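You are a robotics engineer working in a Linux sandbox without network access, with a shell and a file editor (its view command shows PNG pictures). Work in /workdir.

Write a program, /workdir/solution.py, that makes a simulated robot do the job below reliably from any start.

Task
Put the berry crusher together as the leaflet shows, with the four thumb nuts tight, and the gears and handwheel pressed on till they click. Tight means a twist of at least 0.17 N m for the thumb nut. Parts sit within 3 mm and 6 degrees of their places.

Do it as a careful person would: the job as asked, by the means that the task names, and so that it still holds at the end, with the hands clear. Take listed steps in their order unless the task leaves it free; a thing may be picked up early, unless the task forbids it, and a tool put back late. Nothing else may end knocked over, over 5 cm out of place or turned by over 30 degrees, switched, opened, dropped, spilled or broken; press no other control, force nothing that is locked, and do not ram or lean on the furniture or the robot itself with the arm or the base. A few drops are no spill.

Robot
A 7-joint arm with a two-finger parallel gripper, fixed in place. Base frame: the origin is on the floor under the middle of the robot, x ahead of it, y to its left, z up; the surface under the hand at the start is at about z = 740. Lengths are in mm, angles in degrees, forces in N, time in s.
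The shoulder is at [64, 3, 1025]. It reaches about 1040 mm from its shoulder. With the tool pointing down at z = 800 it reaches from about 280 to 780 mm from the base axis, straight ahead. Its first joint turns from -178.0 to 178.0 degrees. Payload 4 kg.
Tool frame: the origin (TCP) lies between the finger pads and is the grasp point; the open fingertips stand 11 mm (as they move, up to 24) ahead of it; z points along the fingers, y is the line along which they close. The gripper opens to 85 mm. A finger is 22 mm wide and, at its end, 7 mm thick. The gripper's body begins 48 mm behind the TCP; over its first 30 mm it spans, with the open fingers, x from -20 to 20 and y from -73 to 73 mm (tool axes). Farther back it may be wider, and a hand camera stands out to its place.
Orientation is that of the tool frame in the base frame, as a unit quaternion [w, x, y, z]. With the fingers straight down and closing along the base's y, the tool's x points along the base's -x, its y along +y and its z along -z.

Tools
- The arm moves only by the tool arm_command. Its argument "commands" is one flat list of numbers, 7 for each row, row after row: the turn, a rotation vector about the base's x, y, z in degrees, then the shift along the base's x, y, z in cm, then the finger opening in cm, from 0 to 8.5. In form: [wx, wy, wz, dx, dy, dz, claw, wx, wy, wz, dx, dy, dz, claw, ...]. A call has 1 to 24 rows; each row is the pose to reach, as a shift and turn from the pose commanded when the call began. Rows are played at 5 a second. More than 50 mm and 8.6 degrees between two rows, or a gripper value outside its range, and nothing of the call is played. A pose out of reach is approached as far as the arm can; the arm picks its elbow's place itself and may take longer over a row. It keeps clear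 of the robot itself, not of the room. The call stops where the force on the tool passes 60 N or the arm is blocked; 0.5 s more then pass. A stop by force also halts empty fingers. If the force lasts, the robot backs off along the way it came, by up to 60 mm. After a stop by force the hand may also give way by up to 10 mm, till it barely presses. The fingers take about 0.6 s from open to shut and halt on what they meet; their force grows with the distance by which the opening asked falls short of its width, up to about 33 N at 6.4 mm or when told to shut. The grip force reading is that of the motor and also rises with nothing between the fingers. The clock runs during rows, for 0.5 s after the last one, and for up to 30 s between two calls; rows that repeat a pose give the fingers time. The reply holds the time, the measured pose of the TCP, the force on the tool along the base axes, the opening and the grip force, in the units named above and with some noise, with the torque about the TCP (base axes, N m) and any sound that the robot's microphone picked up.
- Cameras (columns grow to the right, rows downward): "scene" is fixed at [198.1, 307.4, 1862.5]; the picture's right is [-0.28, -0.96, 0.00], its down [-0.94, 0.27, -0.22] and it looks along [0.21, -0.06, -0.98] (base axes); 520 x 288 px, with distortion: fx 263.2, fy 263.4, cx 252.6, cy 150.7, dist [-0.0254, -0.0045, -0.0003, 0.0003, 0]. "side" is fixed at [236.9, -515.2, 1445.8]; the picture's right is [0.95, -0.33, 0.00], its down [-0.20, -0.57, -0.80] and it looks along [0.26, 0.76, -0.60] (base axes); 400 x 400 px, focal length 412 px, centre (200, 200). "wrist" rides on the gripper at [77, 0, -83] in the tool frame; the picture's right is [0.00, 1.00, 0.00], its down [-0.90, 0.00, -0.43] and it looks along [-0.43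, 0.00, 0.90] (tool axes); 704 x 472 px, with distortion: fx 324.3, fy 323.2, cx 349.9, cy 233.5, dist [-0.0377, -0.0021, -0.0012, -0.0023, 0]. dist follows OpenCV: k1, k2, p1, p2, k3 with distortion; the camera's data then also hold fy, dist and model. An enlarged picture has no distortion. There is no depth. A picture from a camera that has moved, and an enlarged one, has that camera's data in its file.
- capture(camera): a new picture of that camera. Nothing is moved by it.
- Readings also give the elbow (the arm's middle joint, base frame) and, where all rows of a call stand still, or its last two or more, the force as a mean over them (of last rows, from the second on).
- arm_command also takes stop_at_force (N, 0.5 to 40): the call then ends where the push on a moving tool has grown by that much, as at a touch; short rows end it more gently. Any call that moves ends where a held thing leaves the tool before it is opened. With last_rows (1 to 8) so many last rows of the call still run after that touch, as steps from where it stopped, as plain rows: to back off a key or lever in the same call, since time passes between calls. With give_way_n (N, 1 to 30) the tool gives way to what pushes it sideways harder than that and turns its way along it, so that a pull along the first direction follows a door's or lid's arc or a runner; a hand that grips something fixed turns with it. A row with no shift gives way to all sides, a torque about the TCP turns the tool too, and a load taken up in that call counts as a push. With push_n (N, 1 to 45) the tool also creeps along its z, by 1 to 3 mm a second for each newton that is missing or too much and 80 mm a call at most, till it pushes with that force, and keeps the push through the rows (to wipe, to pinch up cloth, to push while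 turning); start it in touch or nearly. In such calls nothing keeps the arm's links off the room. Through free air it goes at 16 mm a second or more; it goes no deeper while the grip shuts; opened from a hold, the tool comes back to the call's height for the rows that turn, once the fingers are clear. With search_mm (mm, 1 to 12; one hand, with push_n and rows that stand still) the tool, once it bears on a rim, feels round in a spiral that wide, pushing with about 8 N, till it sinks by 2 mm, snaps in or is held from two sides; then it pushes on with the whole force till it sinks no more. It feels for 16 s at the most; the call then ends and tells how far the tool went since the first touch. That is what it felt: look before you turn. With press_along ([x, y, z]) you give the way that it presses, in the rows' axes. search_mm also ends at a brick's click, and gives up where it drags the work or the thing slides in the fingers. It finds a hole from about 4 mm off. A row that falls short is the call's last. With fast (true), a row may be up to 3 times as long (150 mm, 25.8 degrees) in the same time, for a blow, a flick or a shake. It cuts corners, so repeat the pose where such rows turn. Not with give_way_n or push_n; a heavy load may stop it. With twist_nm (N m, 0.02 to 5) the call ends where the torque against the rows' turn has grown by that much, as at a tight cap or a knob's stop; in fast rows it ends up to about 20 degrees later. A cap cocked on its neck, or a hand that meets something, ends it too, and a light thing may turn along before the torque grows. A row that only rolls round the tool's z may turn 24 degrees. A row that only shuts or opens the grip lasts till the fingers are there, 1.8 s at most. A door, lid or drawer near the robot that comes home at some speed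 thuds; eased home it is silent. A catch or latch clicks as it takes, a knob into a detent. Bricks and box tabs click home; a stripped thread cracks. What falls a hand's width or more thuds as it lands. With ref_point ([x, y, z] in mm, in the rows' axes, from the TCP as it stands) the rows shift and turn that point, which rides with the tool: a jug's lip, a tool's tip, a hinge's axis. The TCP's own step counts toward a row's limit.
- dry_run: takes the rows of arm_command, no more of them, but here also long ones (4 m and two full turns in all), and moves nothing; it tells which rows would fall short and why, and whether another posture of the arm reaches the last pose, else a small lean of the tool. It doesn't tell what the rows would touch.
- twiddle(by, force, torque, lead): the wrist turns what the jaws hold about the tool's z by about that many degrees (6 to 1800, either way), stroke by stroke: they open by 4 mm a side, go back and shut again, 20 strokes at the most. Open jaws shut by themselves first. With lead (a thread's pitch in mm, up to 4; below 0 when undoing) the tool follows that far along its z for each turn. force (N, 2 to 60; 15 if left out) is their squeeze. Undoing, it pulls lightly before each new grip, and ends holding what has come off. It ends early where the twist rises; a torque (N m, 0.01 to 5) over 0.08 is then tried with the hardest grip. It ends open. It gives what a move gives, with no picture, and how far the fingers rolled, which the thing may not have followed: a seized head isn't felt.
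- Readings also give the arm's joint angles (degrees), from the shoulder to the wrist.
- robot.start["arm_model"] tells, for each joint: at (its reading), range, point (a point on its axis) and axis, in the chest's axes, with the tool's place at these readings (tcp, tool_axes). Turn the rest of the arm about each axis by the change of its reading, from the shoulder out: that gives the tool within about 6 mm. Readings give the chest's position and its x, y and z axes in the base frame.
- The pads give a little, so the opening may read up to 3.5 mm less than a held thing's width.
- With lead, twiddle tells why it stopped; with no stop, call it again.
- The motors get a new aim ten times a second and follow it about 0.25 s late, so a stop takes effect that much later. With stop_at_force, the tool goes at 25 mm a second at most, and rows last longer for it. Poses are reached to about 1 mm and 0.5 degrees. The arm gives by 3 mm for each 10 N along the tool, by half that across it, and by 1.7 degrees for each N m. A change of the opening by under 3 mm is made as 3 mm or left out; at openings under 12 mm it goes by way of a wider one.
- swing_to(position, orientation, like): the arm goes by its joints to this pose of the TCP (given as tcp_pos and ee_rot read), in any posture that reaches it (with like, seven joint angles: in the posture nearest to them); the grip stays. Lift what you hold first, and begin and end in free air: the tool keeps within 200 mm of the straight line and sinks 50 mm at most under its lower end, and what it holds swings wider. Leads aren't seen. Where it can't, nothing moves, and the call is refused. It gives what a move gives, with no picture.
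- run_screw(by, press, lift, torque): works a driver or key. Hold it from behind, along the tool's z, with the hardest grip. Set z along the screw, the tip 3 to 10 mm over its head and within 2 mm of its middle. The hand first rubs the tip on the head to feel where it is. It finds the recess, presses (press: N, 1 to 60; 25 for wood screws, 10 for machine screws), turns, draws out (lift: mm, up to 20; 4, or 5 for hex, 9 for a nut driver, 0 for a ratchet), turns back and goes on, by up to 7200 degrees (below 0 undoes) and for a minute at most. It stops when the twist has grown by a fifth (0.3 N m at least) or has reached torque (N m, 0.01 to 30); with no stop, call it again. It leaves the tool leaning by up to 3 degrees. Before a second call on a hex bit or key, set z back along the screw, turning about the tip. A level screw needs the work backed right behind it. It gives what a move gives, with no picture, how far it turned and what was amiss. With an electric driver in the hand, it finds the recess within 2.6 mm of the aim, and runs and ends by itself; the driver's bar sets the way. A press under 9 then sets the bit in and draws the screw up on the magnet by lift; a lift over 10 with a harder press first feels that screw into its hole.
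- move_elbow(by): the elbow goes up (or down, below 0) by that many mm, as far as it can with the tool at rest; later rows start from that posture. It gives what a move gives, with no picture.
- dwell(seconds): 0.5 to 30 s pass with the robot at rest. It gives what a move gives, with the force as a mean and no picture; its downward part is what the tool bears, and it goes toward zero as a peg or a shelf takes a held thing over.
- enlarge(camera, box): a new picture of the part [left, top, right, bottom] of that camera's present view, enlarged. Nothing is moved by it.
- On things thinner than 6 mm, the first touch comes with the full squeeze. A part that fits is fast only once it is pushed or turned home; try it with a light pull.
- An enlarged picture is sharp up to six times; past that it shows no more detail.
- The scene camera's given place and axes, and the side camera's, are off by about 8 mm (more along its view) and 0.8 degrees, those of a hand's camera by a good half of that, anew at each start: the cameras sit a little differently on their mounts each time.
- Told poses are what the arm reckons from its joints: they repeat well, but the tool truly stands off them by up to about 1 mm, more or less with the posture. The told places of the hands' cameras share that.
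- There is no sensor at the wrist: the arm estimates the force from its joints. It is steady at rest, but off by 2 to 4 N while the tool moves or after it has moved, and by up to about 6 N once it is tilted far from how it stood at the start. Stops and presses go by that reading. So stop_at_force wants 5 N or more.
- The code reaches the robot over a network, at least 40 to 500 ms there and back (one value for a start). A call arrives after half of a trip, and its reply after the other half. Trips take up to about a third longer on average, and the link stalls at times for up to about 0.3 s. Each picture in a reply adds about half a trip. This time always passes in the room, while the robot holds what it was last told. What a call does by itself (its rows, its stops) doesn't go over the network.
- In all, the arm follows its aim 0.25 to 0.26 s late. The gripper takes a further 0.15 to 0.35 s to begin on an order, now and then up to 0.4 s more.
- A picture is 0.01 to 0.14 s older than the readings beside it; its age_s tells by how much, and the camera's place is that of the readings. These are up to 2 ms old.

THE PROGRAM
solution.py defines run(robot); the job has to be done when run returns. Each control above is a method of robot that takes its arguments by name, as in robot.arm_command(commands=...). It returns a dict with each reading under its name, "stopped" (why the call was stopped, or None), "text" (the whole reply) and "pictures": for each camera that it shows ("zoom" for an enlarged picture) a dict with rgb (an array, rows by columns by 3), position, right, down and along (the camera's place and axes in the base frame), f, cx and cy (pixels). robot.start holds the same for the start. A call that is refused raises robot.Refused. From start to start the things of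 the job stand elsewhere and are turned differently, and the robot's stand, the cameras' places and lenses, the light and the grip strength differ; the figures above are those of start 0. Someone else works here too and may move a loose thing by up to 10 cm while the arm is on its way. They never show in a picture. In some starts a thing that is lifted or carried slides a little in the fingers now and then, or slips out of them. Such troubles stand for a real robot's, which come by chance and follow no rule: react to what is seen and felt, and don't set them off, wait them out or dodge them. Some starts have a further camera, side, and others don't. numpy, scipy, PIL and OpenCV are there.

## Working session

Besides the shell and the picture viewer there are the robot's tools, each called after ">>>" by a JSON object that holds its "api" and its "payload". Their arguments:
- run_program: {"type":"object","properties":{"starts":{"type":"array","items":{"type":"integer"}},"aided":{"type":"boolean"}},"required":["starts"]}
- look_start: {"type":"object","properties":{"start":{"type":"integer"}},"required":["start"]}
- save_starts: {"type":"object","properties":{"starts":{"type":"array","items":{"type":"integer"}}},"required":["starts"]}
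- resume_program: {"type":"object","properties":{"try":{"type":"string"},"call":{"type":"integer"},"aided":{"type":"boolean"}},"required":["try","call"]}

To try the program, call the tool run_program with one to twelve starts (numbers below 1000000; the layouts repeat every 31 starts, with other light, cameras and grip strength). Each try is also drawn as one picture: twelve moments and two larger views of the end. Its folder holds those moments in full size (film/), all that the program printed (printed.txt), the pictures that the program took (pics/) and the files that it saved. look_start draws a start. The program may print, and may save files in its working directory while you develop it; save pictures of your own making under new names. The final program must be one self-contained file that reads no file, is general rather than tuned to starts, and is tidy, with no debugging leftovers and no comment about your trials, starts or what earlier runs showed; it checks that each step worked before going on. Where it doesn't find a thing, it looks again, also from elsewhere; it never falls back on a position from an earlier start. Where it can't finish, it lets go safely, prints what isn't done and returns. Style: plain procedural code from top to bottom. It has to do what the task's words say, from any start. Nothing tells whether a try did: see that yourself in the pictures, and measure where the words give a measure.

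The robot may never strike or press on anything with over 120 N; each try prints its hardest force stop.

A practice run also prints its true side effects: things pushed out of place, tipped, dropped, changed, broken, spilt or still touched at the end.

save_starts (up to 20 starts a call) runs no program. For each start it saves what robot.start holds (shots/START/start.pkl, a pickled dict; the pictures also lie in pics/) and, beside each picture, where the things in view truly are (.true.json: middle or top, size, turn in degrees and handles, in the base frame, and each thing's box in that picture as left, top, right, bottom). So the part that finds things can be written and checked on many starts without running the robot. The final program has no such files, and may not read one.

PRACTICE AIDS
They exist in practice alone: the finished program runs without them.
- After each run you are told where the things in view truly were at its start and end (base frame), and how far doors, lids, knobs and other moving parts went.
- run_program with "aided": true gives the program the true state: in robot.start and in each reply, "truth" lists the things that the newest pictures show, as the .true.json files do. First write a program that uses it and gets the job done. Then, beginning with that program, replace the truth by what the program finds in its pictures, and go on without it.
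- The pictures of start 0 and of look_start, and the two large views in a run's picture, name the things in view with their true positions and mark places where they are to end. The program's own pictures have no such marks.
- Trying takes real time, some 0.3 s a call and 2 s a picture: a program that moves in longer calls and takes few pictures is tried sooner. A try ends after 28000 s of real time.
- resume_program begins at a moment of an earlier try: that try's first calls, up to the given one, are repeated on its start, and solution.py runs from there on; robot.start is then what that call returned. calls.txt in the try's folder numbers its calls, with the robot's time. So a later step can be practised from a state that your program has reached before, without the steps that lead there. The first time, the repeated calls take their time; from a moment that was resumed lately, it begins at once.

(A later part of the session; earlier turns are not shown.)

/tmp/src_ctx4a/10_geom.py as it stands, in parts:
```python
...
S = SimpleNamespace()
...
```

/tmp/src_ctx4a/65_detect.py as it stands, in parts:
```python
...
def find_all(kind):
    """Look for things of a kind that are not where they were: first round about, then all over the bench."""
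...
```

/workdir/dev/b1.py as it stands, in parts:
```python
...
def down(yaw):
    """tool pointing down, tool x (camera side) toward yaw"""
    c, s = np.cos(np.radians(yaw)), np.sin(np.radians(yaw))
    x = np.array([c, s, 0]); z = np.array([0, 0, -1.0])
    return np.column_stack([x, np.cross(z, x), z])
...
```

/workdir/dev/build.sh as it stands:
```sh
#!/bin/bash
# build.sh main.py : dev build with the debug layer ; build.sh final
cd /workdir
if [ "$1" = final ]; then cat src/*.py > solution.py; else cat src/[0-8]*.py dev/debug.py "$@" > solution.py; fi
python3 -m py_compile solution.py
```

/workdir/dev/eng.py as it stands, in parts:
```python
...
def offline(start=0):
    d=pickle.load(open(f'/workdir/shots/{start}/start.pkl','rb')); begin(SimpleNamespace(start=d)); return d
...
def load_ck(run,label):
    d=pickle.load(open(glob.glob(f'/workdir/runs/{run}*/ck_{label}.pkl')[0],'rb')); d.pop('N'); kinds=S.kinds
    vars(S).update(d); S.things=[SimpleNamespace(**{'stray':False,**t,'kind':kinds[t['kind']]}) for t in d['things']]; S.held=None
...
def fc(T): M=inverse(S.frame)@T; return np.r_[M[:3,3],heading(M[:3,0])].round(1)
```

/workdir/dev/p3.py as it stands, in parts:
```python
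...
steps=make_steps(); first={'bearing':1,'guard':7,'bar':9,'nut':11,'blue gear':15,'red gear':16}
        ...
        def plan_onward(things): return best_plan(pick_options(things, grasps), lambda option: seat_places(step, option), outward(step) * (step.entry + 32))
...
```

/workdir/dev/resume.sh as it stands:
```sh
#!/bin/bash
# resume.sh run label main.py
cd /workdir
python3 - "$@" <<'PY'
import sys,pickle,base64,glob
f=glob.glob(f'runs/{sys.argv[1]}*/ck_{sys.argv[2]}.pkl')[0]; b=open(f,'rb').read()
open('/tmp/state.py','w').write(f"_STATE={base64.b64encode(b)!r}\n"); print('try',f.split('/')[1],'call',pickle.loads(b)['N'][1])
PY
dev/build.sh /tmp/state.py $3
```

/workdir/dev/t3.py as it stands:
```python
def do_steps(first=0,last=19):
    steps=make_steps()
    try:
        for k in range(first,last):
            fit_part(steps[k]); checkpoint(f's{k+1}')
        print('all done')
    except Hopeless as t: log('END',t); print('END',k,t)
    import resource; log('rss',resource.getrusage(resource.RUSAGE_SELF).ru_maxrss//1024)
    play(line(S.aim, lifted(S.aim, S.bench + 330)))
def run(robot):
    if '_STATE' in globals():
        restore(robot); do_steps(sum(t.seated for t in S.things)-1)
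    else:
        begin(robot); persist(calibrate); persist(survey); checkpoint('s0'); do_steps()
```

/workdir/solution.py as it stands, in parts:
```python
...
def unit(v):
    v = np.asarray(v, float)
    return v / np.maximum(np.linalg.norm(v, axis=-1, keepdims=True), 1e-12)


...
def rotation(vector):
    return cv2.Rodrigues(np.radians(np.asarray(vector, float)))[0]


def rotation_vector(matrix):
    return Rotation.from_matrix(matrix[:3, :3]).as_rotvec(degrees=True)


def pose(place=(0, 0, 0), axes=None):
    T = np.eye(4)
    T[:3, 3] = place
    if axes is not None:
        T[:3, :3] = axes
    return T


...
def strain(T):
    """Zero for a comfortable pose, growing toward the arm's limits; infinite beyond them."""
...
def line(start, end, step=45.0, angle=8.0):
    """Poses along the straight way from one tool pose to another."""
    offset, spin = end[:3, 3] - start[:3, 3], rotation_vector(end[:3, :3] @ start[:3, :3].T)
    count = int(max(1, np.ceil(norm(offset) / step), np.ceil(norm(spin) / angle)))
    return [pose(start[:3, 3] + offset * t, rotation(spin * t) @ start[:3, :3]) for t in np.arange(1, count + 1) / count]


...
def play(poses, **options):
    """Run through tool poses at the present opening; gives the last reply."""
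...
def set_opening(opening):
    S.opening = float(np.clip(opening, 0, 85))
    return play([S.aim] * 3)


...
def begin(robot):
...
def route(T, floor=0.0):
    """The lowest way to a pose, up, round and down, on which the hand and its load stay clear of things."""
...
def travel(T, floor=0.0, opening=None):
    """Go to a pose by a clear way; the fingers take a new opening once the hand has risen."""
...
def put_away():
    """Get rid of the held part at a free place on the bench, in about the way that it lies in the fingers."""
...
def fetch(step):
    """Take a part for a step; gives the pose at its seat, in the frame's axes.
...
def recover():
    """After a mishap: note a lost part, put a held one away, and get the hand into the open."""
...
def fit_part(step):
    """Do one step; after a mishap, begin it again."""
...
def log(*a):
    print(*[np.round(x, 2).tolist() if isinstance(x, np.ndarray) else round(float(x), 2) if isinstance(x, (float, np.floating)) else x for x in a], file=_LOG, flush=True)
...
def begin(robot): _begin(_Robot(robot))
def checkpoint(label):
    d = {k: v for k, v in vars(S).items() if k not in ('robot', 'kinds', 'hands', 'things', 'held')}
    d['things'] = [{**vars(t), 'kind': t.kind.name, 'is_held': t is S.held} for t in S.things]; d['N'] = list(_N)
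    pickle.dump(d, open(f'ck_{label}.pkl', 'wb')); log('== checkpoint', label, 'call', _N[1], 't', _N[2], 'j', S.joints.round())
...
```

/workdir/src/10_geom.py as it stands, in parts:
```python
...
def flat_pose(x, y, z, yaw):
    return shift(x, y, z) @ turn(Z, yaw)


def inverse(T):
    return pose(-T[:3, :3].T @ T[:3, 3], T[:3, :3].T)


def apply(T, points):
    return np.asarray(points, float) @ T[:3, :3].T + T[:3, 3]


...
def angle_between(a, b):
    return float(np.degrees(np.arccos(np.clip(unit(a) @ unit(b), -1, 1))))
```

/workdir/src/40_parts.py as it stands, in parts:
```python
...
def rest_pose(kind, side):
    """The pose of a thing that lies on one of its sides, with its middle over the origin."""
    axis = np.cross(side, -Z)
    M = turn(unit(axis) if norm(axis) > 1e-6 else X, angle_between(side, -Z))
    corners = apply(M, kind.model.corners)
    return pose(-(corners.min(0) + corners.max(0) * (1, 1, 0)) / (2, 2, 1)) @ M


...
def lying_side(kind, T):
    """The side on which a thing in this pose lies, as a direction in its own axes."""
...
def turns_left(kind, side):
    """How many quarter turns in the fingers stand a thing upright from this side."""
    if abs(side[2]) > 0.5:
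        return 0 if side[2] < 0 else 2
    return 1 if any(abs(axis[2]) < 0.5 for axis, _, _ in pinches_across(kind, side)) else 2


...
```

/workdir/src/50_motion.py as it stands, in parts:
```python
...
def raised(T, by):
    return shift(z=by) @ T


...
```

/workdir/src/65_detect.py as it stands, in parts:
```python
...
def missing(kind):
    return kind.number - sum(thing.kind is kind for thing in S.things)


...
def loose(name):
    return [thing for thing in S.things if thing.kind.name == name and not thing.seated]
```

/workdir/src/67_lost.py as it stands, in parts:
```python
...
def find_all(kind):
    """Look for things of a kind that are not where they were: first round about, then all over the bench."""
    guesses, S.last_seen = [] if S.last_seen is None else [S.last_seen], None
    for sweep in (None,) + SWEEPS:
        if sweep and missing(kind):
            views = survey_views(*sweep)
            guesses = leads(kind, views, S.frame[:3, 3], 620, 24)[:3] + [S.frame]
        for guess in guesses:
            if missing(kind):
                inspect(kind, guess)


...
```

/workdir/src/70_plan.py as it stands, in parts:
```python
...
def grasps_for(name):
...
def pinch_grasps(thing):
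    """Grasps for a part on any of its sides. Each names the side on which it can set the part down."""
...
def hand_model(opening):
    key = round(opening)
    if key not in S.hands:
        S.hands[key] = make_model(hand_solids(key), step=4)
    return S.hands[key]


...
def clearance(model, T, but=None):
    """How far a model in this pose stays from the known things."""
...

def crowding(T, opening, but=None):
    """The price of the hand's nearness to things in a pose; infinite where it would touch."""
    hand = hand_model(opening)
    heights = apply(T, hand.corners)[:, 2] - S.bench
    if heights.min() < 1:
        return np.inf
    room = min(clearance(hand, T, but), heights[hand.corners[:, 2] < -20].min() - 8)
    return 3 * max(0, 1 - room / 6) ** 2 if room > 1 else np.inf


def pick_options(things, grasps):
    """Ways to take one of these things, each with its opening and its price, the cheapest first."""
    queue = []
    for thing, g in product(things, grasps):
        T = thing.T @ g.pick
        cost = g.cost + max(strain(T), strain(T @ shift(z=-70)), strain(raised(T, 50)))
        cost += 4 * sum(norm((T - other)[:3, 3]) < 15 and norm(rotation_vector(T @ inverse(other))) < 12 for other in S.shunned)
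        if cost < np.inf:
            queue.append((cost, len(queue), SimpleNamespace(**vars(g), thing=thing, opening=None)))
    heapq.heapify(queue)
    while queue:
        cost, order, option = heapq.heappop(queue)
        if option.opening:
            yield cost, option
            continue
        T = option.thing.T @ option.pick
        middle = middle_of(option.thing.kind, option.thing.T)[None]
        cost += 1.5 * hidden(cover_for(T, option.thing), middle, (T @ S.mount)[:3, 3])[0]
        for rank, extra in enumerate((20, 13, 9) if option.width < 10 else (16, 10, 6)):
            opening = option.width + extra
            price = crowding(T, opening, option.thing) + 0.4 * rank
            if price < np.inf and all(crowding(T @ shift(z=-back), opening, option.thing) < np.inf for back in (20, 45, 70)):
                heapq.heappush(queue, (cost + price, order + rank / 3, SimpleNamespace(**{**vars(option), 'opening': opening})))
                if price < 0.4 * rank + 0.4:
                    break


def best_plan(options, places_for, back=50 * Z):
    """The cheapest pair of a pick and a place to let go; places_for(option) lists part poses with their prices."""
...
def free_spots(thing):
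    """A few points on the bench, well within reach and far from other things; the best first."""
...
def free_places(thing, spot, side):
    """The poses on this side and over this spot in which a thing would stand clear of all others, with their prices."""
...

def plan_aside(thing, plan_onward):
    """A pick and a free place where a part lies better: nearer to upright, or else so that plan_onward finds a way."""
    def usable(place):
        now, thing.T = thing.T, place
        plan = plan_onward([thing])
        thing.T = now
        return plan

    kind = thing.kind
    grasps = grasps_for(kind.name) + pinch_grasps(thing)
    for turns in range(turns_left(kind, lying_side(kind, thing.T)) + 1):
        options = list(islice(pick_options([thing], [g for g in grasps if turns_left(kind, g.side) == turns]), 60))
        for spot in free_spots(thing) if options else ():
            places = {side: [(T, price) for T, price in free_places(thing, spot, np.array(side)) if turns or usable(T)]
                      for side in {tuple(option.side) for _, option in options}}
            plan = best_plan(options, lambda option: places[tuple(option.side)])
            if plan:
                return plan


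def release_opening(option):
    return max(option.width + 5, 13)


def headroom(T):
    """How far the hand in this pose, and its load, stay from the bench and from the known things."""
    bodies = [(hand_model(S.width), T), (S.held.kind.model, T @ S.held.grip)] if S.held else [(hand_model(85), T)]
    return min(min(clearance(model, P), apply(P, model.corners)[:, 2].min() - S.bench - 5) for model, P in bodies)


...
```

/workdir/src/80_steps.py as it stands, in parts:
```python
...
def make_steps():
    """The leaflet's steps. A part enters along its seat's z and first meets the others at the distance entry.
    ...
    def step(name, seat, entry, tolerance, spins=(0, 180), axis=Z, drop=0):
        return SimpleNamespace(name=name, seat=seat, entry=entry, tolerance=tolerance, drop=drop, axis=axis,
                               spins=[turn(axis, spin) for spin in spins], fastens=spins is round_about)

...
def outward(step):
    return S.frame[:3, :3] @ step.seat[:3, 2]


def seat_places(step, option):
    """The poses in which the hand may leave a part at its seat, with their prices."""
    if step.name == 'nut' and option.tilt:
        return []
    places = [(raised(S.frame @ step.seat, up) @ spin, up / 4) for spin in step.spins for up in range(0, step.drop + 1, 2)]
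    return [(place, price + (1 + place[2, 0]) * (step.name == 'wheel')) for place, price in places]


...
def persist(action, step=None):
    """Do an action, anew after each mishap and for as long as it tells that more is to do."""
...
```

```bash
cd /workdir && python3 - <<'EOF'
s=open('src/70_plan.py').read()
i,j=s.index('def plan_aside('),s.index('def release_opening(')
s=s[:i]+'''def turning_options(thing, turns):
    """The cheapest ways to take a part so that so many quarter turns are left once it is set down."""
    grasps = grasps_for(thing.kind.name) + pinch_grasps(thing)
    return list(islice(pick_options([thing], [g for g in grasps if turns_left(thing.kind, g.side) == turns]), 40))


def plan_aside(thing, plan_onward):
    """A pick and a free place for a part, from where it can be turned further upright or plan_onward finds a way."""
    def leads_on(place):
        now, thing.T = thing.T, place
        found = turns and turning_options(thing, turns - 1) or plan_onward([thing])
        thing.T = now
        return found

    for turns in range(turns_left(thing.kind, lying_side(thing.kind, thing.T)) + 1):
        options = turning_options(thing, turns)
        for spot in free_spots(thing) if options else ():
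            places = {side: free_places(thing, spot, np.array(side)) for side in {tuple(option.side) for _, option in options}}
            while plan := best_plan(options, lambda option: places[tuple(option.side)]):
                if leads_on(plan[1]):
                    return plan
                places = {side: [entry for entry in entries if entry[0] is not plan[1]] for side, entries in places.items()}


'''+s[j:]
open('src/70_plan.py','w').write(s)
EOF
(time python3 dev/p3.py 019_start35 1) 2>&1 | cut -c1-330 & (python3 dev/p3.py 019_start41 2 | cut -c1-330 > /tmp/o2); wait; cat /tmp/o2
```

```text
bearing [0. 1. 0.] [-294.6   32.8] 30 1 s [t35 w20.8 c1.0 side[-0. -0. -1.] lean 35>55 [-350.  -70.]] direct tilt 0 lean 0
bearing [1. 0. 0.] [-142.   -62.5] 8 3 s [t0 w36 c0.0 side[ 1.  0. -0.] lean 0>0 [-359.2  -79.2]] [t-45 w36 c0.0 side[-0.  0. -1.] lean 45>45 [-370.  -70.]] direct tilt 0 lean 0
bearing [0. 0. 1.] [166.  -16.1] 9 10 s [t0 w20.8 c0.0 side[ 0. -0.  1.] lean 0>0 [-190.   70.]] [t45 w36 c0.0 side[ 1. -0. -0.] lean 45>45 [-202.6   66.6]] [t0 w36 c0.0 side[ 1.  0. -0.] lean 0>0 [-177.4   66.6]] [t0 w36 c0.0 side[ 1.  0. -0.] lean 0>0 [-177.4   66.6]] [t0 w36 c0.0 side[ 1.  0. -0.] lean 0>0 [-177.4   66.6]]
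guard [0. 1. 0.] [-265.4  -27.4] 20 5 s [t-20 w40 c0.8 side[ 0.  1. -0.] lean 20>20 [-375.9 -144.1]] [t45 w40 c0.0 side[ 1. -0. -0.] lean 45>45 [-404.1 -115.9]] [t0 w5.8 c0.0 side[ 1.  0. -0.] lean 0>0 [-404.1 -144.1]] direct tilt 24 lean 66
guard [1. 0. 0.] [-218.4   64.6] 30 6 s [t-45 w5.8 c0.0 side[-0.  0. -1.] lean 45>45 [-210.   50.]] direct tilt 0 lean 0
bar [0. 1. 0.] [ 167.4 -152.4] 30 3 s [t0 w22 c0.0 side[ 0.  1. -0.] lean 0>0 [ 260.6 -107.1]] direct tilt -24 lean 66
bar [1. 0. 0.] [ 286.8 -148. ] 30 3 s [t-45 w22 c2.0 side[0. 1. 0.] lean 45>45 [ 320.6 -127.1]] direct tilt -24 lean 66
bar [0. 0. 1.] [236.8 -73.2] 30 5 s [t-35 w19.6 c1.0 side[ 0. -1. -0.] lean 35>55 [ 252.9 -120.6]] [t35 w19.6 c1.0 side[-0.  0. -1.] lean 35>55 [ 250. -110.]] direct tilt 0 lean 0
nut [0. 1. 0.] [-282.7   -7. ] 30 3 s [t0 w25.1 c0.1 side[ 0.  1. -0.] lean 0>0 [-303.4  -23.4]] [t45 w25.1 c0.1 side[-0. -0. -1.] lean 45>45 [-310.  -30.]] direct tilt 0 lean 0
nut [0. 0. 1.] [196.1  65.7] 6 5 s [t35 w25.1 c1.0 side[-0.9 -0.5 -0. ] lean 35>55 [ 213.5 -100.4]] [t35 w25.1 c1.1 side[-0. -0. -1.] lean 35>55 [ 210. -110.]] direct tilt 0 lean 0
blue gear [0. 1. 0.] [-143.9   35.8] 30 0 s direct tilt -38 lean 52
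blue gear [0. 0. 1.] [ 198.7 -181.2] 30 4 s [t45 w53.3 c0.0 side[ 1.  -0.2 -0. ] lean 45>45 [ 235.5 -156.9]] direct tilt 46 lean 45
red gear [0. 1. 0.] [ 113.4 -136.3] 30 0 s direct tilt -46 lean 44
red gear [0. 0. 1.] [-296.5 -121.3] 21 3 s [t45 w36 c0.0 side[-0.9  0.5  0. ] lean 45>45 [-322.7  -47. ]] direct tilt 30 lean 60

real	0m53.567s
user	0m53.227s
sys	0m0.044s
bearing [0. 1. 0.] [-147.9 -122.5] 27 2 s [t0 w20.8 c0.0 side[ 0.  1. -0.] lean 0>0 [-177.4  -53.4]] [t35 w20.8 c1.0 side[-0. -0. -1.] lean 35>55 [-190.  -50.]] direct tilt 0 lean 0
bearing [1. 0. 0.] [-252.7   -9.6] 30 0 s [t35 w36 c1.0 side[-0.  0. -1.] lean 35>55 [-230.  -70.]] direct tilt 0 lean 0
bearing [0. 0. 1.] [-187.3 -183.5] 19 3 s [t35 w20.8 c1.0 side[-0.  1.  0.] lean 35>55 [-262.6  -93.3]] [t0 w20.8 c0.0 side[ 0.  1. -0.] lean 0>0 [-257.4  -93.4]] [t35 w20.8 c1.0 side[-0. -0. -1.] lean 35>55 [-250.  -90.]] direct tilt 0 lean 0
guard [0. 1. 0.] [-197.7   58.6] 30 8 s [t-35 w40 c1.0 side[-1.  0.  0.] lean 35>55 [-210.7  -75.2]] [t35 w5.8 c1.0 side[ 0. -0. -1.] lean 35>55 [-230.  -70.]] direct tilt 0 lean 0
guard [1. 0. 0.] [229.2  -2.8] 17 11 s [t0 w5.8 c0.0 side[ 1.  0. -0.] lean 0>0 [ 355.1 -109.3]] [t35 w5.8 c1.0 side[-0.  0. -1.] lean 35>55 [350. -90.]] direct tilt 0 lean 0
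bar [0. 1. 0.] [187.6 -55.1] 30 2 s [t35 w19.6 c1.0 side[-0. -0. -1.] lean 35>55 [350. -90.]] direct tilt 0 lean 0
bar [1. 0. 0.] [-244.7 -178.7] 30 4 s [t45 w22 c2.0 side[-0. -1. -0.] lean 45>45 [-257.8 -122.2]] [t35 w19.6 c1.1 side[-0.  0. -1.] lean 35>55 [-250. -130.]] direct tilt 0 lean 0
bar [0. 0. 1.] [159.5 -77.8] 7 2 s [t45 w19.6 c0.0 side[-0. -1. -0.] lean 45>45 [342.2 -82.2]] direct tilt 16 lean 74
nut [0. 1. 0.] [-206.2 -144.4] 30 2 s [t45 w25.1 c0.1 side[-0. -0. -1.] lean 45>45 [-250.  -90.]] direct tilt 0 lean 0
nut [0. 0. 1.] [-232.4 -194. ] 30 4 s [t45 w25.1 c0.0 side[-0.  1.  0.] lean 45>45 [-283.3 -103.4]] [t45 w25.1 c0.1 side[-0. -0. -1.] lean 45>45 [-290. -110.]] direct tilt 0 lean 0
blue gear [0. 1. 0.] [-247.   -57.1] 30 0 s direct tilt 38 lean 58
blue gear [0. 0. 1.] [150.2 -27.6] 21 12 s [t45 w53.3 c0.0 side[-0.  1.  0.] lean 45>45 [217.2 -77.2]] [t0 w53.3 c0.2 side[ 0.  1. -0.] lean 0>0 [237.2 -77.2]] [t-45 w53.3 c0.2 side[ 0. -0. -1.] lean 45>45 [250. -70.]] direct tilt 22 lean 22
red gear [0. 1. 0.] [-127.8   69.6] 7 7 s [t-20 w36 c2.3 side[ 0.  1. -0.] lean 21>20 [-180.1  -47.4]] direct tilt 30 lean 60
red gear [0. 0. 1.] [-292.3 -111. ] 30 3 s [t45 w36 c0.0 side[ 0.9 -0.5 -0. ] lean 45>45 [-297.3 -113. ]] direct tilt 46 lean 44
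```

```bash
cd /workdir && cat > /tmp/m.py <<'EOF'
exec(open('dev/eng.py').read())
offline(0); load_ck('019_start35','s1'); thing=loose('bearing')[0]; kind=thing.kind; step=make_steps()[1]; grasps=grasps_for('bearing')
def plan_onward(things): return best_plan(pick_options(things, grasps), lambda option: seat_places(step, option), outward(step) * (step.entry + 32))
print([ (t.kind.name,fc(t.T)) for t in S.things])
thing.T=S.frame@flat_pose(-190,70,0,0)@rest_pose(kind,X)
for n in range(3):
    o=turning_options(thing,0); print(len(o),[(round(c,1),g.tilt,g.width) for c,g in o[:8]])
    spots=free_spots(thing); print([apply(inverse(S.frame),[*s,0])[:2].round() for s in spots],[len(free_places(thing,s,-Z)) for s in spots])
    a=plan_aside(thing,plan_onward); print(a[0].tilt,a[0].side,fc(a[1])); thing.T=a[1]
EOF
python3 /tmp/m.py
```

```text
[('frame', array([ 0.,  0.,  0., -0.])), ('leaflet', array([308.8, 185.2,   0. ,  -3. ])), ('red roller', array([ 270. , -140.6,   19.3,  -17.1])), ('blue roller', array([244. , -56.8,  19.3,   2.9])), ('wheel', array([272.9,  49.8,   0. ,  97. ])), ('hopper', array([-406.9,   91.7,    0. ,  127.3])), ('pan', array([0., 0., 5., 0.])), ('guard', array([-218.5, -124.2,    4. ,  164.4])), ('guard', array([-205.7,  -80.1,    4. ,  164.2])), ('bar', array([  15.4, -119.4,    0. ,  110.1])), ('bar', array([  27.3, -185.5,    0. ,   90.5])), ('blue gear', array([ 143.5, -218.5,    0. ,   51. ])), ('red gear', array([172.7,  37.4,   0. ,  55.7])), ('bearing', array([-372. , -219.2,    0. , -174.3])), ('bearing', array([ -10.9, -233.4,    0. ,  116.4])), ('bearing', array([-424.4, -214.6,    0. ,  103.3])), ('bearing', array([-222.6,  -20.6,    0. ,   59.1])), ('nut', array([-103.9, -158.4,    0. ,   45. ])), ('nut', array([ 386.5, -242.5,    0.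 ,   45. ])), ('nut', array([ 234. , -248.6,    0. ,   45. ])), ('nut', array([120.5, -84.5,   0. ,  45. ])), ('rack', array([-212.1, -102.2,    0. ,  164.4]))]
0 []
[array([-190.,   70.]), array([-350.,  -70.]), array([-430.,  -90.]), array([-310.,  -10.]), array([-350., -150.]), array([-150.,  -10.])] [12, 12, 12, 12, 12, 12]
0 [ 1.  0. -0.] [-177.4   66.6   10.4  165. ]
3 [(np.float64(2.9), -35, 36), (np.float64(3.3), -35, 36), (np.float64(3.7), -35, 36)]
[array([-190.,   70.]), array([-350.,  -70.]), array([-430.,  -90.]), array([-310.,  -10.]), array([-150.,  -10.]), array([-350., -150.])] [12, 12, 12, 12, 12, 12]
0 [ 1.  0. -0.] [-177.4   66.6   10.4  165. ]
3 [(np.float64(2.9), -35, 36), (np.float64(3.3), -35, 36), (np.float64(3.7), -35, 36)]
[array([-190.,   70.]), array([-350.,  -70.]), array([-430.,  -90.]), array([-310.,  -10.]), array([-150.,  -10.]), array([-350., -150.])] [12, 12, 12, 12, 12, 12]
0 [ 1.  0. -0.] [-177.4   66.6   10.4  165. ]
```

```bash
cd /workdir && python3 - <<'EOF'
def sub(f,a,b,n=1):
    s=open(f).read(); assert s.count(a)>=1,(f,a); open(f,'w').write(s.replace(a,b) if n==0 else s.replace(a,b,n))
sub('src/70_plan.py','''def crowding(T, opening, but=None):
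    """The price of the hand's nearness to things in a pose; infinite where it would touch."""
    hand = hand_model(opening)
    heights = apply(T, hand.corners)[:, 2] - S.bench
    if heights.min() < 1:
        return np.inf
    room = min(clearance(hand, T, but), heights[hand.corners[:, 2] < -20].min() - 8)
''','''def bench_room(T, opening):
    """The room that the hand's body has to spare over the bench; none if the fingertips would touch."""
    corners = hand_model(opening).corners
    heights = apply(T, corners)[:, 2] - S.bench
    return heights[corners[:, 2] < -20].min() - 8 if heights.min() > 1 else 0.0


def crowding(T, opening, but=None):
    """The price of the hand's nearness to things in a pose; infinite where it would touch."""
    room = bench_room(T, opening)
    if room > 1:
        room = min(room, clearance(hand_model(opening), T, but))
''')
sub('src/70_plan.py','''    grasps = grasps_for(thing.kind.name) + pinch_grasps(thing)
    return list(islice(pick_options([thing], [g for g in grasps if turns_left(thing.kind, g.side) == turns]), 40))
''','''    kind = thing.kind
    grasps = [g for g in grasps_for(kind.name) + pinch_grasps(thing) if turns_left(kind, g.side) == turns
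              and bench_room(raised(rest_pose(kind, g.side), S.bench) @ g.G, release_opening(g)) > 1]
    return list(islice(pick_options([thing], grasps), 40))
''')
EOF
(time python3 dev/p3.py 019_start35 1 bearing nut) 2>&1 | cut -c1-330 & (python3 dev/p3.py 019_start38 3 | cut -c1-330 > /tmp/o2); wait; cat /tmp/o2
cat > /tmp/m.py <<'EOF'
exec(open('dev/eng.py').read())
offline(0); load_ck('019_start36','s10'); step=make_steps()[10]; grasps=grasps_for('bar')
def plan_onward(things): return best_plan(pick_options(things, grasps), lambda option: seat_places(step, option), outward(step) * (step.entry + 32))
thing=loose('bar')[0]; t=time.time(); print(fc(thing.T), plan_onward([thing]))
a=plan_aside(thing,plan_onward); print(time.time()-t, a and (a[0].tilt,a[0].cost,a[0].opening,a[0].pick[:3,2:].T,fc(a[1])))
EOF
python3 /tmp/m.py
```

```text
bearing [0. 1. 0.] [-294.6   32.8] 30 1 s [t35 w20.8 c1.0 side[-0. -0. -1.] lean 35>55 [-350.  -70.]] direct tilt 0 lean 0
bearing [1. 0. 0.] [-142.   -62.5] 8 4 s [t0 w36 c0.0 side[ 1.  0. -0.] lean 0>0 [-359.2  -79.2]] [t-45 w36 c0.0 side[-0.  0. -1.] lean 45>45 [-370.  -70.]] direct tilt 0 lean 0
bearing [0. 0. 1.] [166.  -16.1] 9 6 s [t0 w20.8 c0.0 side[ 0. -0.  1.] lean 0>0 [-190.   70.]] [t-45 w36 c0.0 side[1. 0. 0.] lean 45>45 [-359.2  -79.2]] [t-45 w36 c0.0 side[-0.  0. -1.] lean 45>45 [-370.  -70.]] direct tilt 0 lean 0
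nut [0. 1. 0.] [-281.   -33.3] 22 4 s [t0 w25.1 c0.1 side[ 0.  1. -0.] lean 0>0 [-303.4  -23.4]] [t45 w25.1 c0.1 side[-0. -0. -1.] lean 45>45 [-310.  -30.]] direct tilt 0 lean 0
nut [0. 0. 1.] [-262.6   -7.6] 30 6 s [t45 w25.1 c0.0 side[ 0.3 -0.9 -0. ] lean 45>45 [-261.9   16.5]] [t45 w25.1 c0.1 side[-0. -0. -1.] lean 45>45 [-270.   10.]] direct tilt 0 lean 0

real	0m21.366s
user	0m21.211s
sys	0m0.051s
bearing [0. 1. 0.] [ -13.8 -165. ] 8 5 s [t0 w20.8 c0.0 side[ 0.  1. -0.] lean 0>0 [178.8  56.5]] direct tilt 40 lean 50
bearing [1. 0. 0.] [ 117.8 -125.2] 14 5 s [t0 w36 c0.0 side[ 1.  0. -0.] lean 0>0 [178.8  56.5]] [t-45 w36 c0.0 side[-0.  0. -1.] lean 45>45 [410. -50.]] direct tilt 0 lean 0
bearing [0. 0. 1.] [-121.1   22.5] 7 14 s [t0 w36 c0.0 side[ 0. -0.  1.] lean 0>0 [-170.  -30.]] [t45 w36 c0.0 side[ 1. -0. -0.] lean 45>45 [ 121.3 -123.5]] [t-45 w36 c0.0 side[-0.  0. -1.] lean 45>45 [ 110. -130.]] direct tilt 0 lean 0
guard [0. 1. 0.] [171.2  75.5] 8 2 s [t35 w40 c1.0 side[ 1. -0. -0.] lean 35>55 [220.  -52.7]] direct tilt 8 lean 82
guard [1. 0. 0.] [212.4 -62. ] 30 7 s [t0 w5.8 c0.0 side[ 1.  0. -0.] lean 0>0 [240.  -87.3]] [t35 w5.8 c1.0 side[-0.  0. -1.] lean 35>55 [230. -70.]] direct tilt 0 lean 0
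bar [0. 1. 0.] [ 212.5 -121.5] 30 0 s direct tilt -40 lean 50
bar [1. 0. 0.] [ 208.1 -160. ] 13 5 s [t45 w22 c2.0 side[-0.  1. -0.] lean 45>45 [230. -59.]] [t35 w19.6 c1.1 side[-0. -0. -1.] lean 35>55 [230. -70.]] direct tilt 0 lean 0
bar [0. 0. 1.] [  32.8 -140.6] 23 8 s [t35 w19.6 c1.0 side[-0. -1. -0.] lean 35>55 [241. -70.]] direct tilt 40 lean 50
nut [0. 1. 0.] [-233.9  -57.9] 22 5 s [t-20 w25.1 c0.9 side[ 0.  1. -0.] lean 20>20 [-140.6 -130. ]] [t35 w25.1 c1.1 side[-0. -0. -1.] lean 35>55 [-150. -130.]] direct tilt 0 lean 0
nut [0. 0. 1.] [164.5 -81.9] 30 39 s [t-55 w25.1 c1.0 side[ 0. -1. -0.] lean 55>35 [194.7 -41.9]] [t35 w25.1 c1.1 side[ 0.  0. -1.] lean 35>55 [190. -50.]] direct tilt 0 lean 0
blue gear [0. 1. 0.] [  16.  -148.6] 30 3 s [t0 w53.3 c0.2 side[ 0.  1. -0.] lean 0>0 [  20.2 -170.1]] direct tilt -38 lean 52
blue gear [0. 0. 1.] [ -11.6 -172. ] 30 5 s [t45 w53.3 c0.0 side[-0. -1. -0.] lean 45>45 [ -18.8 -175.1]] direct tilt -46 lean 51
red gear [0. 1. 0.] [252.5 -41.3] 30 3 s [t0 w36 c0.2 side[ 0.  1. -0.] lean 0>0 [258.8 -44.9]] direct tilt -46 lean 44
red gear [0. 0. 1.] [187.9  46. ] 30 45 s [t-45 w36 c0.0 side[0.9 0.5 0. ] lean 45>45 [273.  -77.3]] [t35 w36 c1.1 side[ 0.  0. -1.] lean 35>55 [270. -50.]] direct tilt 0 lean 0
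[ -10.1 -112.1    0.    87.5] None
20.58375906944275 (0, 2.083333333333333, 35.6, array([[ 0.14, -0.  , -0.99],
       [-2.57,  0.  , 28.32]]), array([-210. ,   10. ,    0. ,   44.9]))
```

```bash
cd /workdir && python3 - <<'EOF'
def sub(f,a,b,n=1):
    s=open(f).read(); assert s.count(a)>=1,(f,a); open(f,'w').write(s.replace(a,b) if n==0 else s.replace(a,b,n))
sub('src/70_plan.py','''        if cost < np.inf:
            queue.append''','''        if cost < np.inf and angle_between(T[:3, 2], -Z) < 61:
            queue.append''')
EOF
sed 's/do_steps(sum(t.seated for t in S.things)-1)/k=sum(t.seated for t in S.things)-1; do_steps(k,k+2)/' dev/t3.py > dev/t3b.py; dev/resume.sh 019_start43 s1 dev/t3b.py
```

```text
try 019_start43 call 69
```

>>> {"api": "resume_program", "payload": {"try": "019_start43", "call": 69}}

```text
start 43: the program ran to its end; ended at 312 s after 106 calls; force stops 0; side effects: none; picture: runs/020_start43/film.png
truly, at the start (base frame, mm): juice pan middle [299.0, 462.0, 760.0], turned -60.0 degrees; bronze bearing middle [550.0, 587.0, 753.0], turned -119.0 degrees; bronze bearing middle [54.0, 410.0, 753.0], turned -4.0 degrees; bronze bearing middle [289.0, 238.0, 753.0], turned 30.0 degrees; bronze bearing middle [330.0, 199.0, 753.0], turned 24.0 degrees; splash guard middle [100.0, 504.0, 764.0], turned -42.0 degrees; clamp bar middle [178.0, 299.0, 751.0], turned -113.0 degrees; splash guard middle [130.0, 538.0, 764.0], turned -42.0 degrees; clamp bar middle [507.0, 504.0, 751.0], turned 65.0 degrees; red roller middle [502.0, 63.0, 759.0], turned 59.0 degrees; blue roller middle [557.0, 151.0, 759.0], turned 59.0 degrees; hopper middle [215.0, 672.0, 784.0], turned -166.0 degrees; thumb nut middle [585.0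, -113.0, 750.0], turned 10.0 degrees; thumb nut middle [579.0, -49.0, 750.0], turned -39.0 degrees; thumb nut middle [363.0, 264.0, 750.0], turned -164.0 degrees; thumb nut middle [669.0, 26.0, 750.0], turned -103.0 degrees
truly, at the end (base frame, mm): juice pan middle [453.0, 354.0, 765.0], turned 135.0 degrees; bronze bearing middle [550.0, 587.0, 753.0], turned -119.0 degrees; bronze bearing middle [420.0, 417.0, 823.0], turned -45.0 degrees; bronze bearing middle [289.0, 238.0, 753.0], turned 30.0 degrees; bronze bearing middle [390.0, 387.0, 823.0], turned 135.0 degrees; splash guard middle [100.0, 504.0, 764.0], turned -42.0 degrees; clamp bar middle [178.0, 299.0, 751.0], turned -113.0 degrees; splash guard middle [130.0, 538.0, 764.0], turned -42.0 degrees; clamp bar middle [507.0, 504.0, 751.0], turned 65.0 degrees; red roller middle [502.0, 63.0, 759.0], turned 59.0 degrees; blue roller middle [557.0, 151.0, 759.0], turned 59.0 degrees; hopper middle [215.0, 672.0, 784.0], turned -166.0 degrees; thumb nut middle [585.0, -113.0, 750.0], turned 10.0 degrees; thumb nut middle [579.0, -49.0, 750.0], turned -39.0 degrees; thumb nut middle [363.0, 264.0, 750.0], turned -164.0 degrees; thumb nut middle [669.0, 26.0, 750.0], turned -103.0 degrees
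all done
```

```bash
cd /workdir; grep -v "^   view" runs/020_start43/log.txt | cut -c1-260
```

```text
PLAN bearing 0 36.8 0.0 [-0.0, -0.0, -1.0] [[0.0, -0.0, -1.0], [-68.0, 21.5, 97.43]]
  refit [0.12, -0.01, 0.02] 0.08 z 0.02 met 0.91
  refit [0.01, -0.08, 0.04] -0.1 z 0.06 met 0.92
  refit [-0.01, 0.02, -0.09] -0.02 z -0.03 met 0.89
  closed 20.9 off [-0.15, 0.21, 0.27]
  grip [-0.1, 0.4, 0.0] [0.1, 0.2, 0.3] 0.89
   >> 81 arm_command stopped in row 13: the held thing left the tool; the commanded pose is now the measured one
TROUBLE the hand did not get through (stopped in row 13: the held thing left the tool; the commanded pose is now the measured one) 0.0 [-147.2, -19.52, 132.67]
   locate bearing [-196.0, -34.0, 17.0] [(413, np.float64(0.9), [0.0, 0.0, 1.0]), (413, np.float64(0.9), [0.0, 0.0, 1.0]), (271, np.float64(0.82), [0.0, -0.0, -1.0]), (271, np.float64(0.82), [0.0, -0.0, -1.0])]
FOUND bearing [-195.9, -37.81, 13.0] [0.0, 0.0, 1.0] 0.9
PLAN bearing 0 36.8 0.0 [-0.0, -0.0, -1.0] [[0.0, -0.0, -1.0], [-68.0, 21.5, 97.43]]
  refit [-0.18, -0.22, 0.02] 0.24 z 0.02 met 0.93
  refit [-0.03, -0.06, 0.01] -0.03 z 0.03 met 0.87
  refit [-0.13, -0.06, 0.07] -0.03 z 0.11 met 0.93
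  closed 20.9 off [0.11, 0.26, -0.37]
  grip [-0.2, 0.2, 0.0] [-0.2, 0.2, 0.1] 0.93
   >> 100 arm_command stopped in row 6: the held thing left the tool; the commanded pose is now the measured one
TROUBLE the hand did not get through (stopped in row 6: the held thing left the tool; the commanded pose is now the measured one) 0.0 [-107.79, 7.44, 176.57]
   locate bearing [-123.0, -0.0, 19.0] [(412, np.float64(0.89), [0.0, -0.0, 1.0]), (285, np.float64(0.84), [0.0, -0.0, -1.0]), (140, np.float64(0.58), [0.0, -1.0, 0.0]), (128, np.float64(0.56), [-0.0, -1.0, -0.0])]
FOUND bearing [-121.73, -2.77, 13.0] [0.0, 0.0, 1.0] 0.89
PLAN bearing 16 36.8 0.64 [-0.0, -0.0, -1.0] [[0.0, -0.28, -0.96], [-68.0, 25.67, 99.56]]
  refit [0.19, -0.61, 0.01] -0.22 z 0.01 met 0.93
  refit [-0.06, 0.01, -0.02] -0.05 z -0.01 met 0.84
  refit [0.01, 0.05, 0.17] -0.04 z 0.16 met 0.88
  closed 20.9 off [-0.08, 0.09, 0.07]
  grip [-0.2, 0.5, -0.0] [0.1, 0.1, 0.2] 0.87
  grip [0.3, 0.5, 0.3] [0.1, -0.0, 0.2] 0.8
  frame [0.05, -0.32, 0.23] -0.05 0.7
  grip [0.2, 0.4, 0.3] [0.1, -0.1, 0.3] 0.83
  frame [-0.15, -0.39, -0.04] -0.08 0.66
  grip [0.3, 0.4, 0.1] [0.1, 0.1, 0.2] 0.8
  frame [-0.02, -0.43, 0.06] -0.05 0.66
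  lined [-0.24, 0.19, 30.05] [-0.11, 0.01, 0.16]
   >> 129 arm_command stopped in row 4: the force on the tool changed by as much as was asked; the commanded pose now lies on the row's line, as far along as the tool got
  grip [0.5, 0.5, 0.4] [0.1, -0.0, 0.2] 0.72
  CAUGHT [-0.36, 0.97, 26.77] 0.14 up 0.06
  grip [0.4, 0.2, 0.5] [0.1, 0.1, 0.2] 0.79
  frame [-0.23, -0.57, -0.14] -0.07 0.67
  grip [0.2, 0.3, 0.2] [0.3, -0.0, 0.2] 0.86
  frame [-0.12, -0.53, 0.11] -0.07 0.66
  grip [0.6, 0.5, 0.4] [0.2, -0.1, 0.2] 0.63
  frame [-0.05, -0.33, -0.08] -0.05 0.67
  lined [0.02, 0.13, 29.7] [-0.02, -0.01, -0.31]
  grip [0.1, 0.2, 0.2] [-0.1, 0.2, 0.1] 0.91
  LOWERED [0.22, -0.37, -0.04] 0.29 up -0.08
  frame [-0.14, -0.67, 0.14] -0.03 0.67
  SEAT bearing [0.66, 2.37, 1.51] [0.9, 0.01, -0.14] 0.82
== checkpoint s2 call 148 t 273.3 j [48.0, 56.0, -1.0, 49.0, 0.0, 91.0, -4.0]
PLAN bearing 0 36.8 0.0 [-0.0, -0.0, -1.0] [[0.0, -0.0, -1.0], [-68.0, -21.5, 97.43]]
  refit [0.07, -0.18, 0.06] 0.45 z 0.06 met 0.92
  refit [-0.1, -0.14, -0.01] -0.14 z 0.06 met 0.91
  refit [-0.08, 0.02, -0.01] -0.02 z 0.04 met 0.94
  closed 21.2 off [-0.1, -0.28, -0.51]
  grip [-0.0, -0.2, 0.1] [0.0, 0.5, -0.3] 0.88
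  grip [-0.1, 0.3, 0.0] [0.0, 0.1, 0.2] 0.95
  frame [0.03, -0.45, 0.01] -0.0 0.72
  grip [-0.3, 0.1, 0.0] [-0.0, 0.2, 0.2] 0.93
  frame [0.1, -0.59, -0.06] -0.03 0.72
  grip [0.0, 0.2, 0.3] [-0.1, 0.2, 0.1] 0.9
  frame [-0.1, -0.36, -0.09] -0.01 0.75
  lined [0.65, -0.15, 29.58] [0.1, 0.09, -0.15]
  grip [-0.2, 0.3, 0.0] [0.2, 0.2, -0.1] 0.88
  LOWERED [0.28, -0.31, 0.01] 0.23 up -0.09
  frame [-0.1, -0.59, -0.12] -0.02 0.71
  SEAT bearing [0.11, 0.64, -1.15] [0.36, -0.4, 0.07] 0.87
== checkpoint s3 call 174 t 309.6 j [45.0, 36.0, -7.0, 88.0, 5.0, 56.0, -9.0]
rss 239
```

```bash
cd /workdir && cat > dev/t5.py <<'EOF'
# injected drops
def drop_test(step, rng, fit, natural):
    kind = S.kinds[step.name]; state = {}
    def first():
        find_all(kind)
        place = fetch(step)
        if place is None: return 'more'
        state['place'] = place
    persist(first, step)
    thing = S.held
    T = pose(outward(step) * (step.entry + 32)) @ S.frame @ state['place'] @ inverse(thing.grip)
    if natural:
        poses = [S.aim]
        for P in route(T): poses += line(poses[-1], P)
        n = int(rng.integers(max(2, len(poses) // 4), len(poses) - 1))
        rows = [[*rotation_vector(P[:3, :3] @ S.aim[:3, :3].T), *(P[:3, 3] - S.aim[:3, 3]) / 10, 0.0] for P in poses[1:n + 1]]
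        play(poses[1:max(2, n - 3)]); S.opening = thing.width + 14; play(poses[max(2, n - 3):n + 2])
    else:
        for _ in range(300):
            spot = free_spots(thing)[int(rng.integers(3))]
            P = pose((*spot, S.bench + rng.uniform(45, 130)), rotation(unit(np.r_[rng.normal(size=2), 0]) * rng.uniform(35, 60)) @ rotation(Z * rng.uniform(0, 360))) @ inverse(thing.grip)
            if strain(P) < 1 and headroom(P) > 12: break
        travel(P); set_opening(thing.width + 20)
    log('## DROP', step.name, 'natural' if natural else 'tilted', apply(inverse(S.frame), (S.tool @ thing.grip)[:3, 3]))
    recover(step)
    if fit:
        fit_part(step)
    else:
        persist(first, step); put_away()
    log('## OK', step.name)
def run(robot):
    begin(robot); persist(calibrate); persist(survey); checkpoint('s0')
    rng = np.random.default_rng(int(abs(S.frame[0, 3]) * 3) + 1); steps = make_steps()
    for k, fit in ((1, True), (7, True), (9, True), (11, False), (int(rng.choice([15, 16])), False), (int(rng.choice([0, 5, 6, 17, 18])), False)):
        try:
            S.shunned = []; S.fastened = False
            drop_test(steps[k], rng, fit, k in (0, 5, 6, 17, 18) or rng.random() < 0.35)
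        except (Hopeless, Trouble) as t:
            log('## FAILED', steps[k].name, t); print('failed', steps[k].name, t)
            if S.held: set_opening(60); S.held = None
            S.kinds[steps[k].name].number -= missing(S.kinds[steps[k].name])
        checkpoint(f'd{k}')
    import resource; log('rss',resource.getrusage(resource.RUSAGE_SELF).ru_maxrss//1024)
EOF
sed -i 's/^SWEEPS = .*/&/' src/65_detect.py; dev/build.sh dev/t5.py && sed -i 's/for sweep in (None,) + SWEEPS:/for sweep in (None,) + SWEEPS[:1]:/' solution.py
```

```text
(no output)
```

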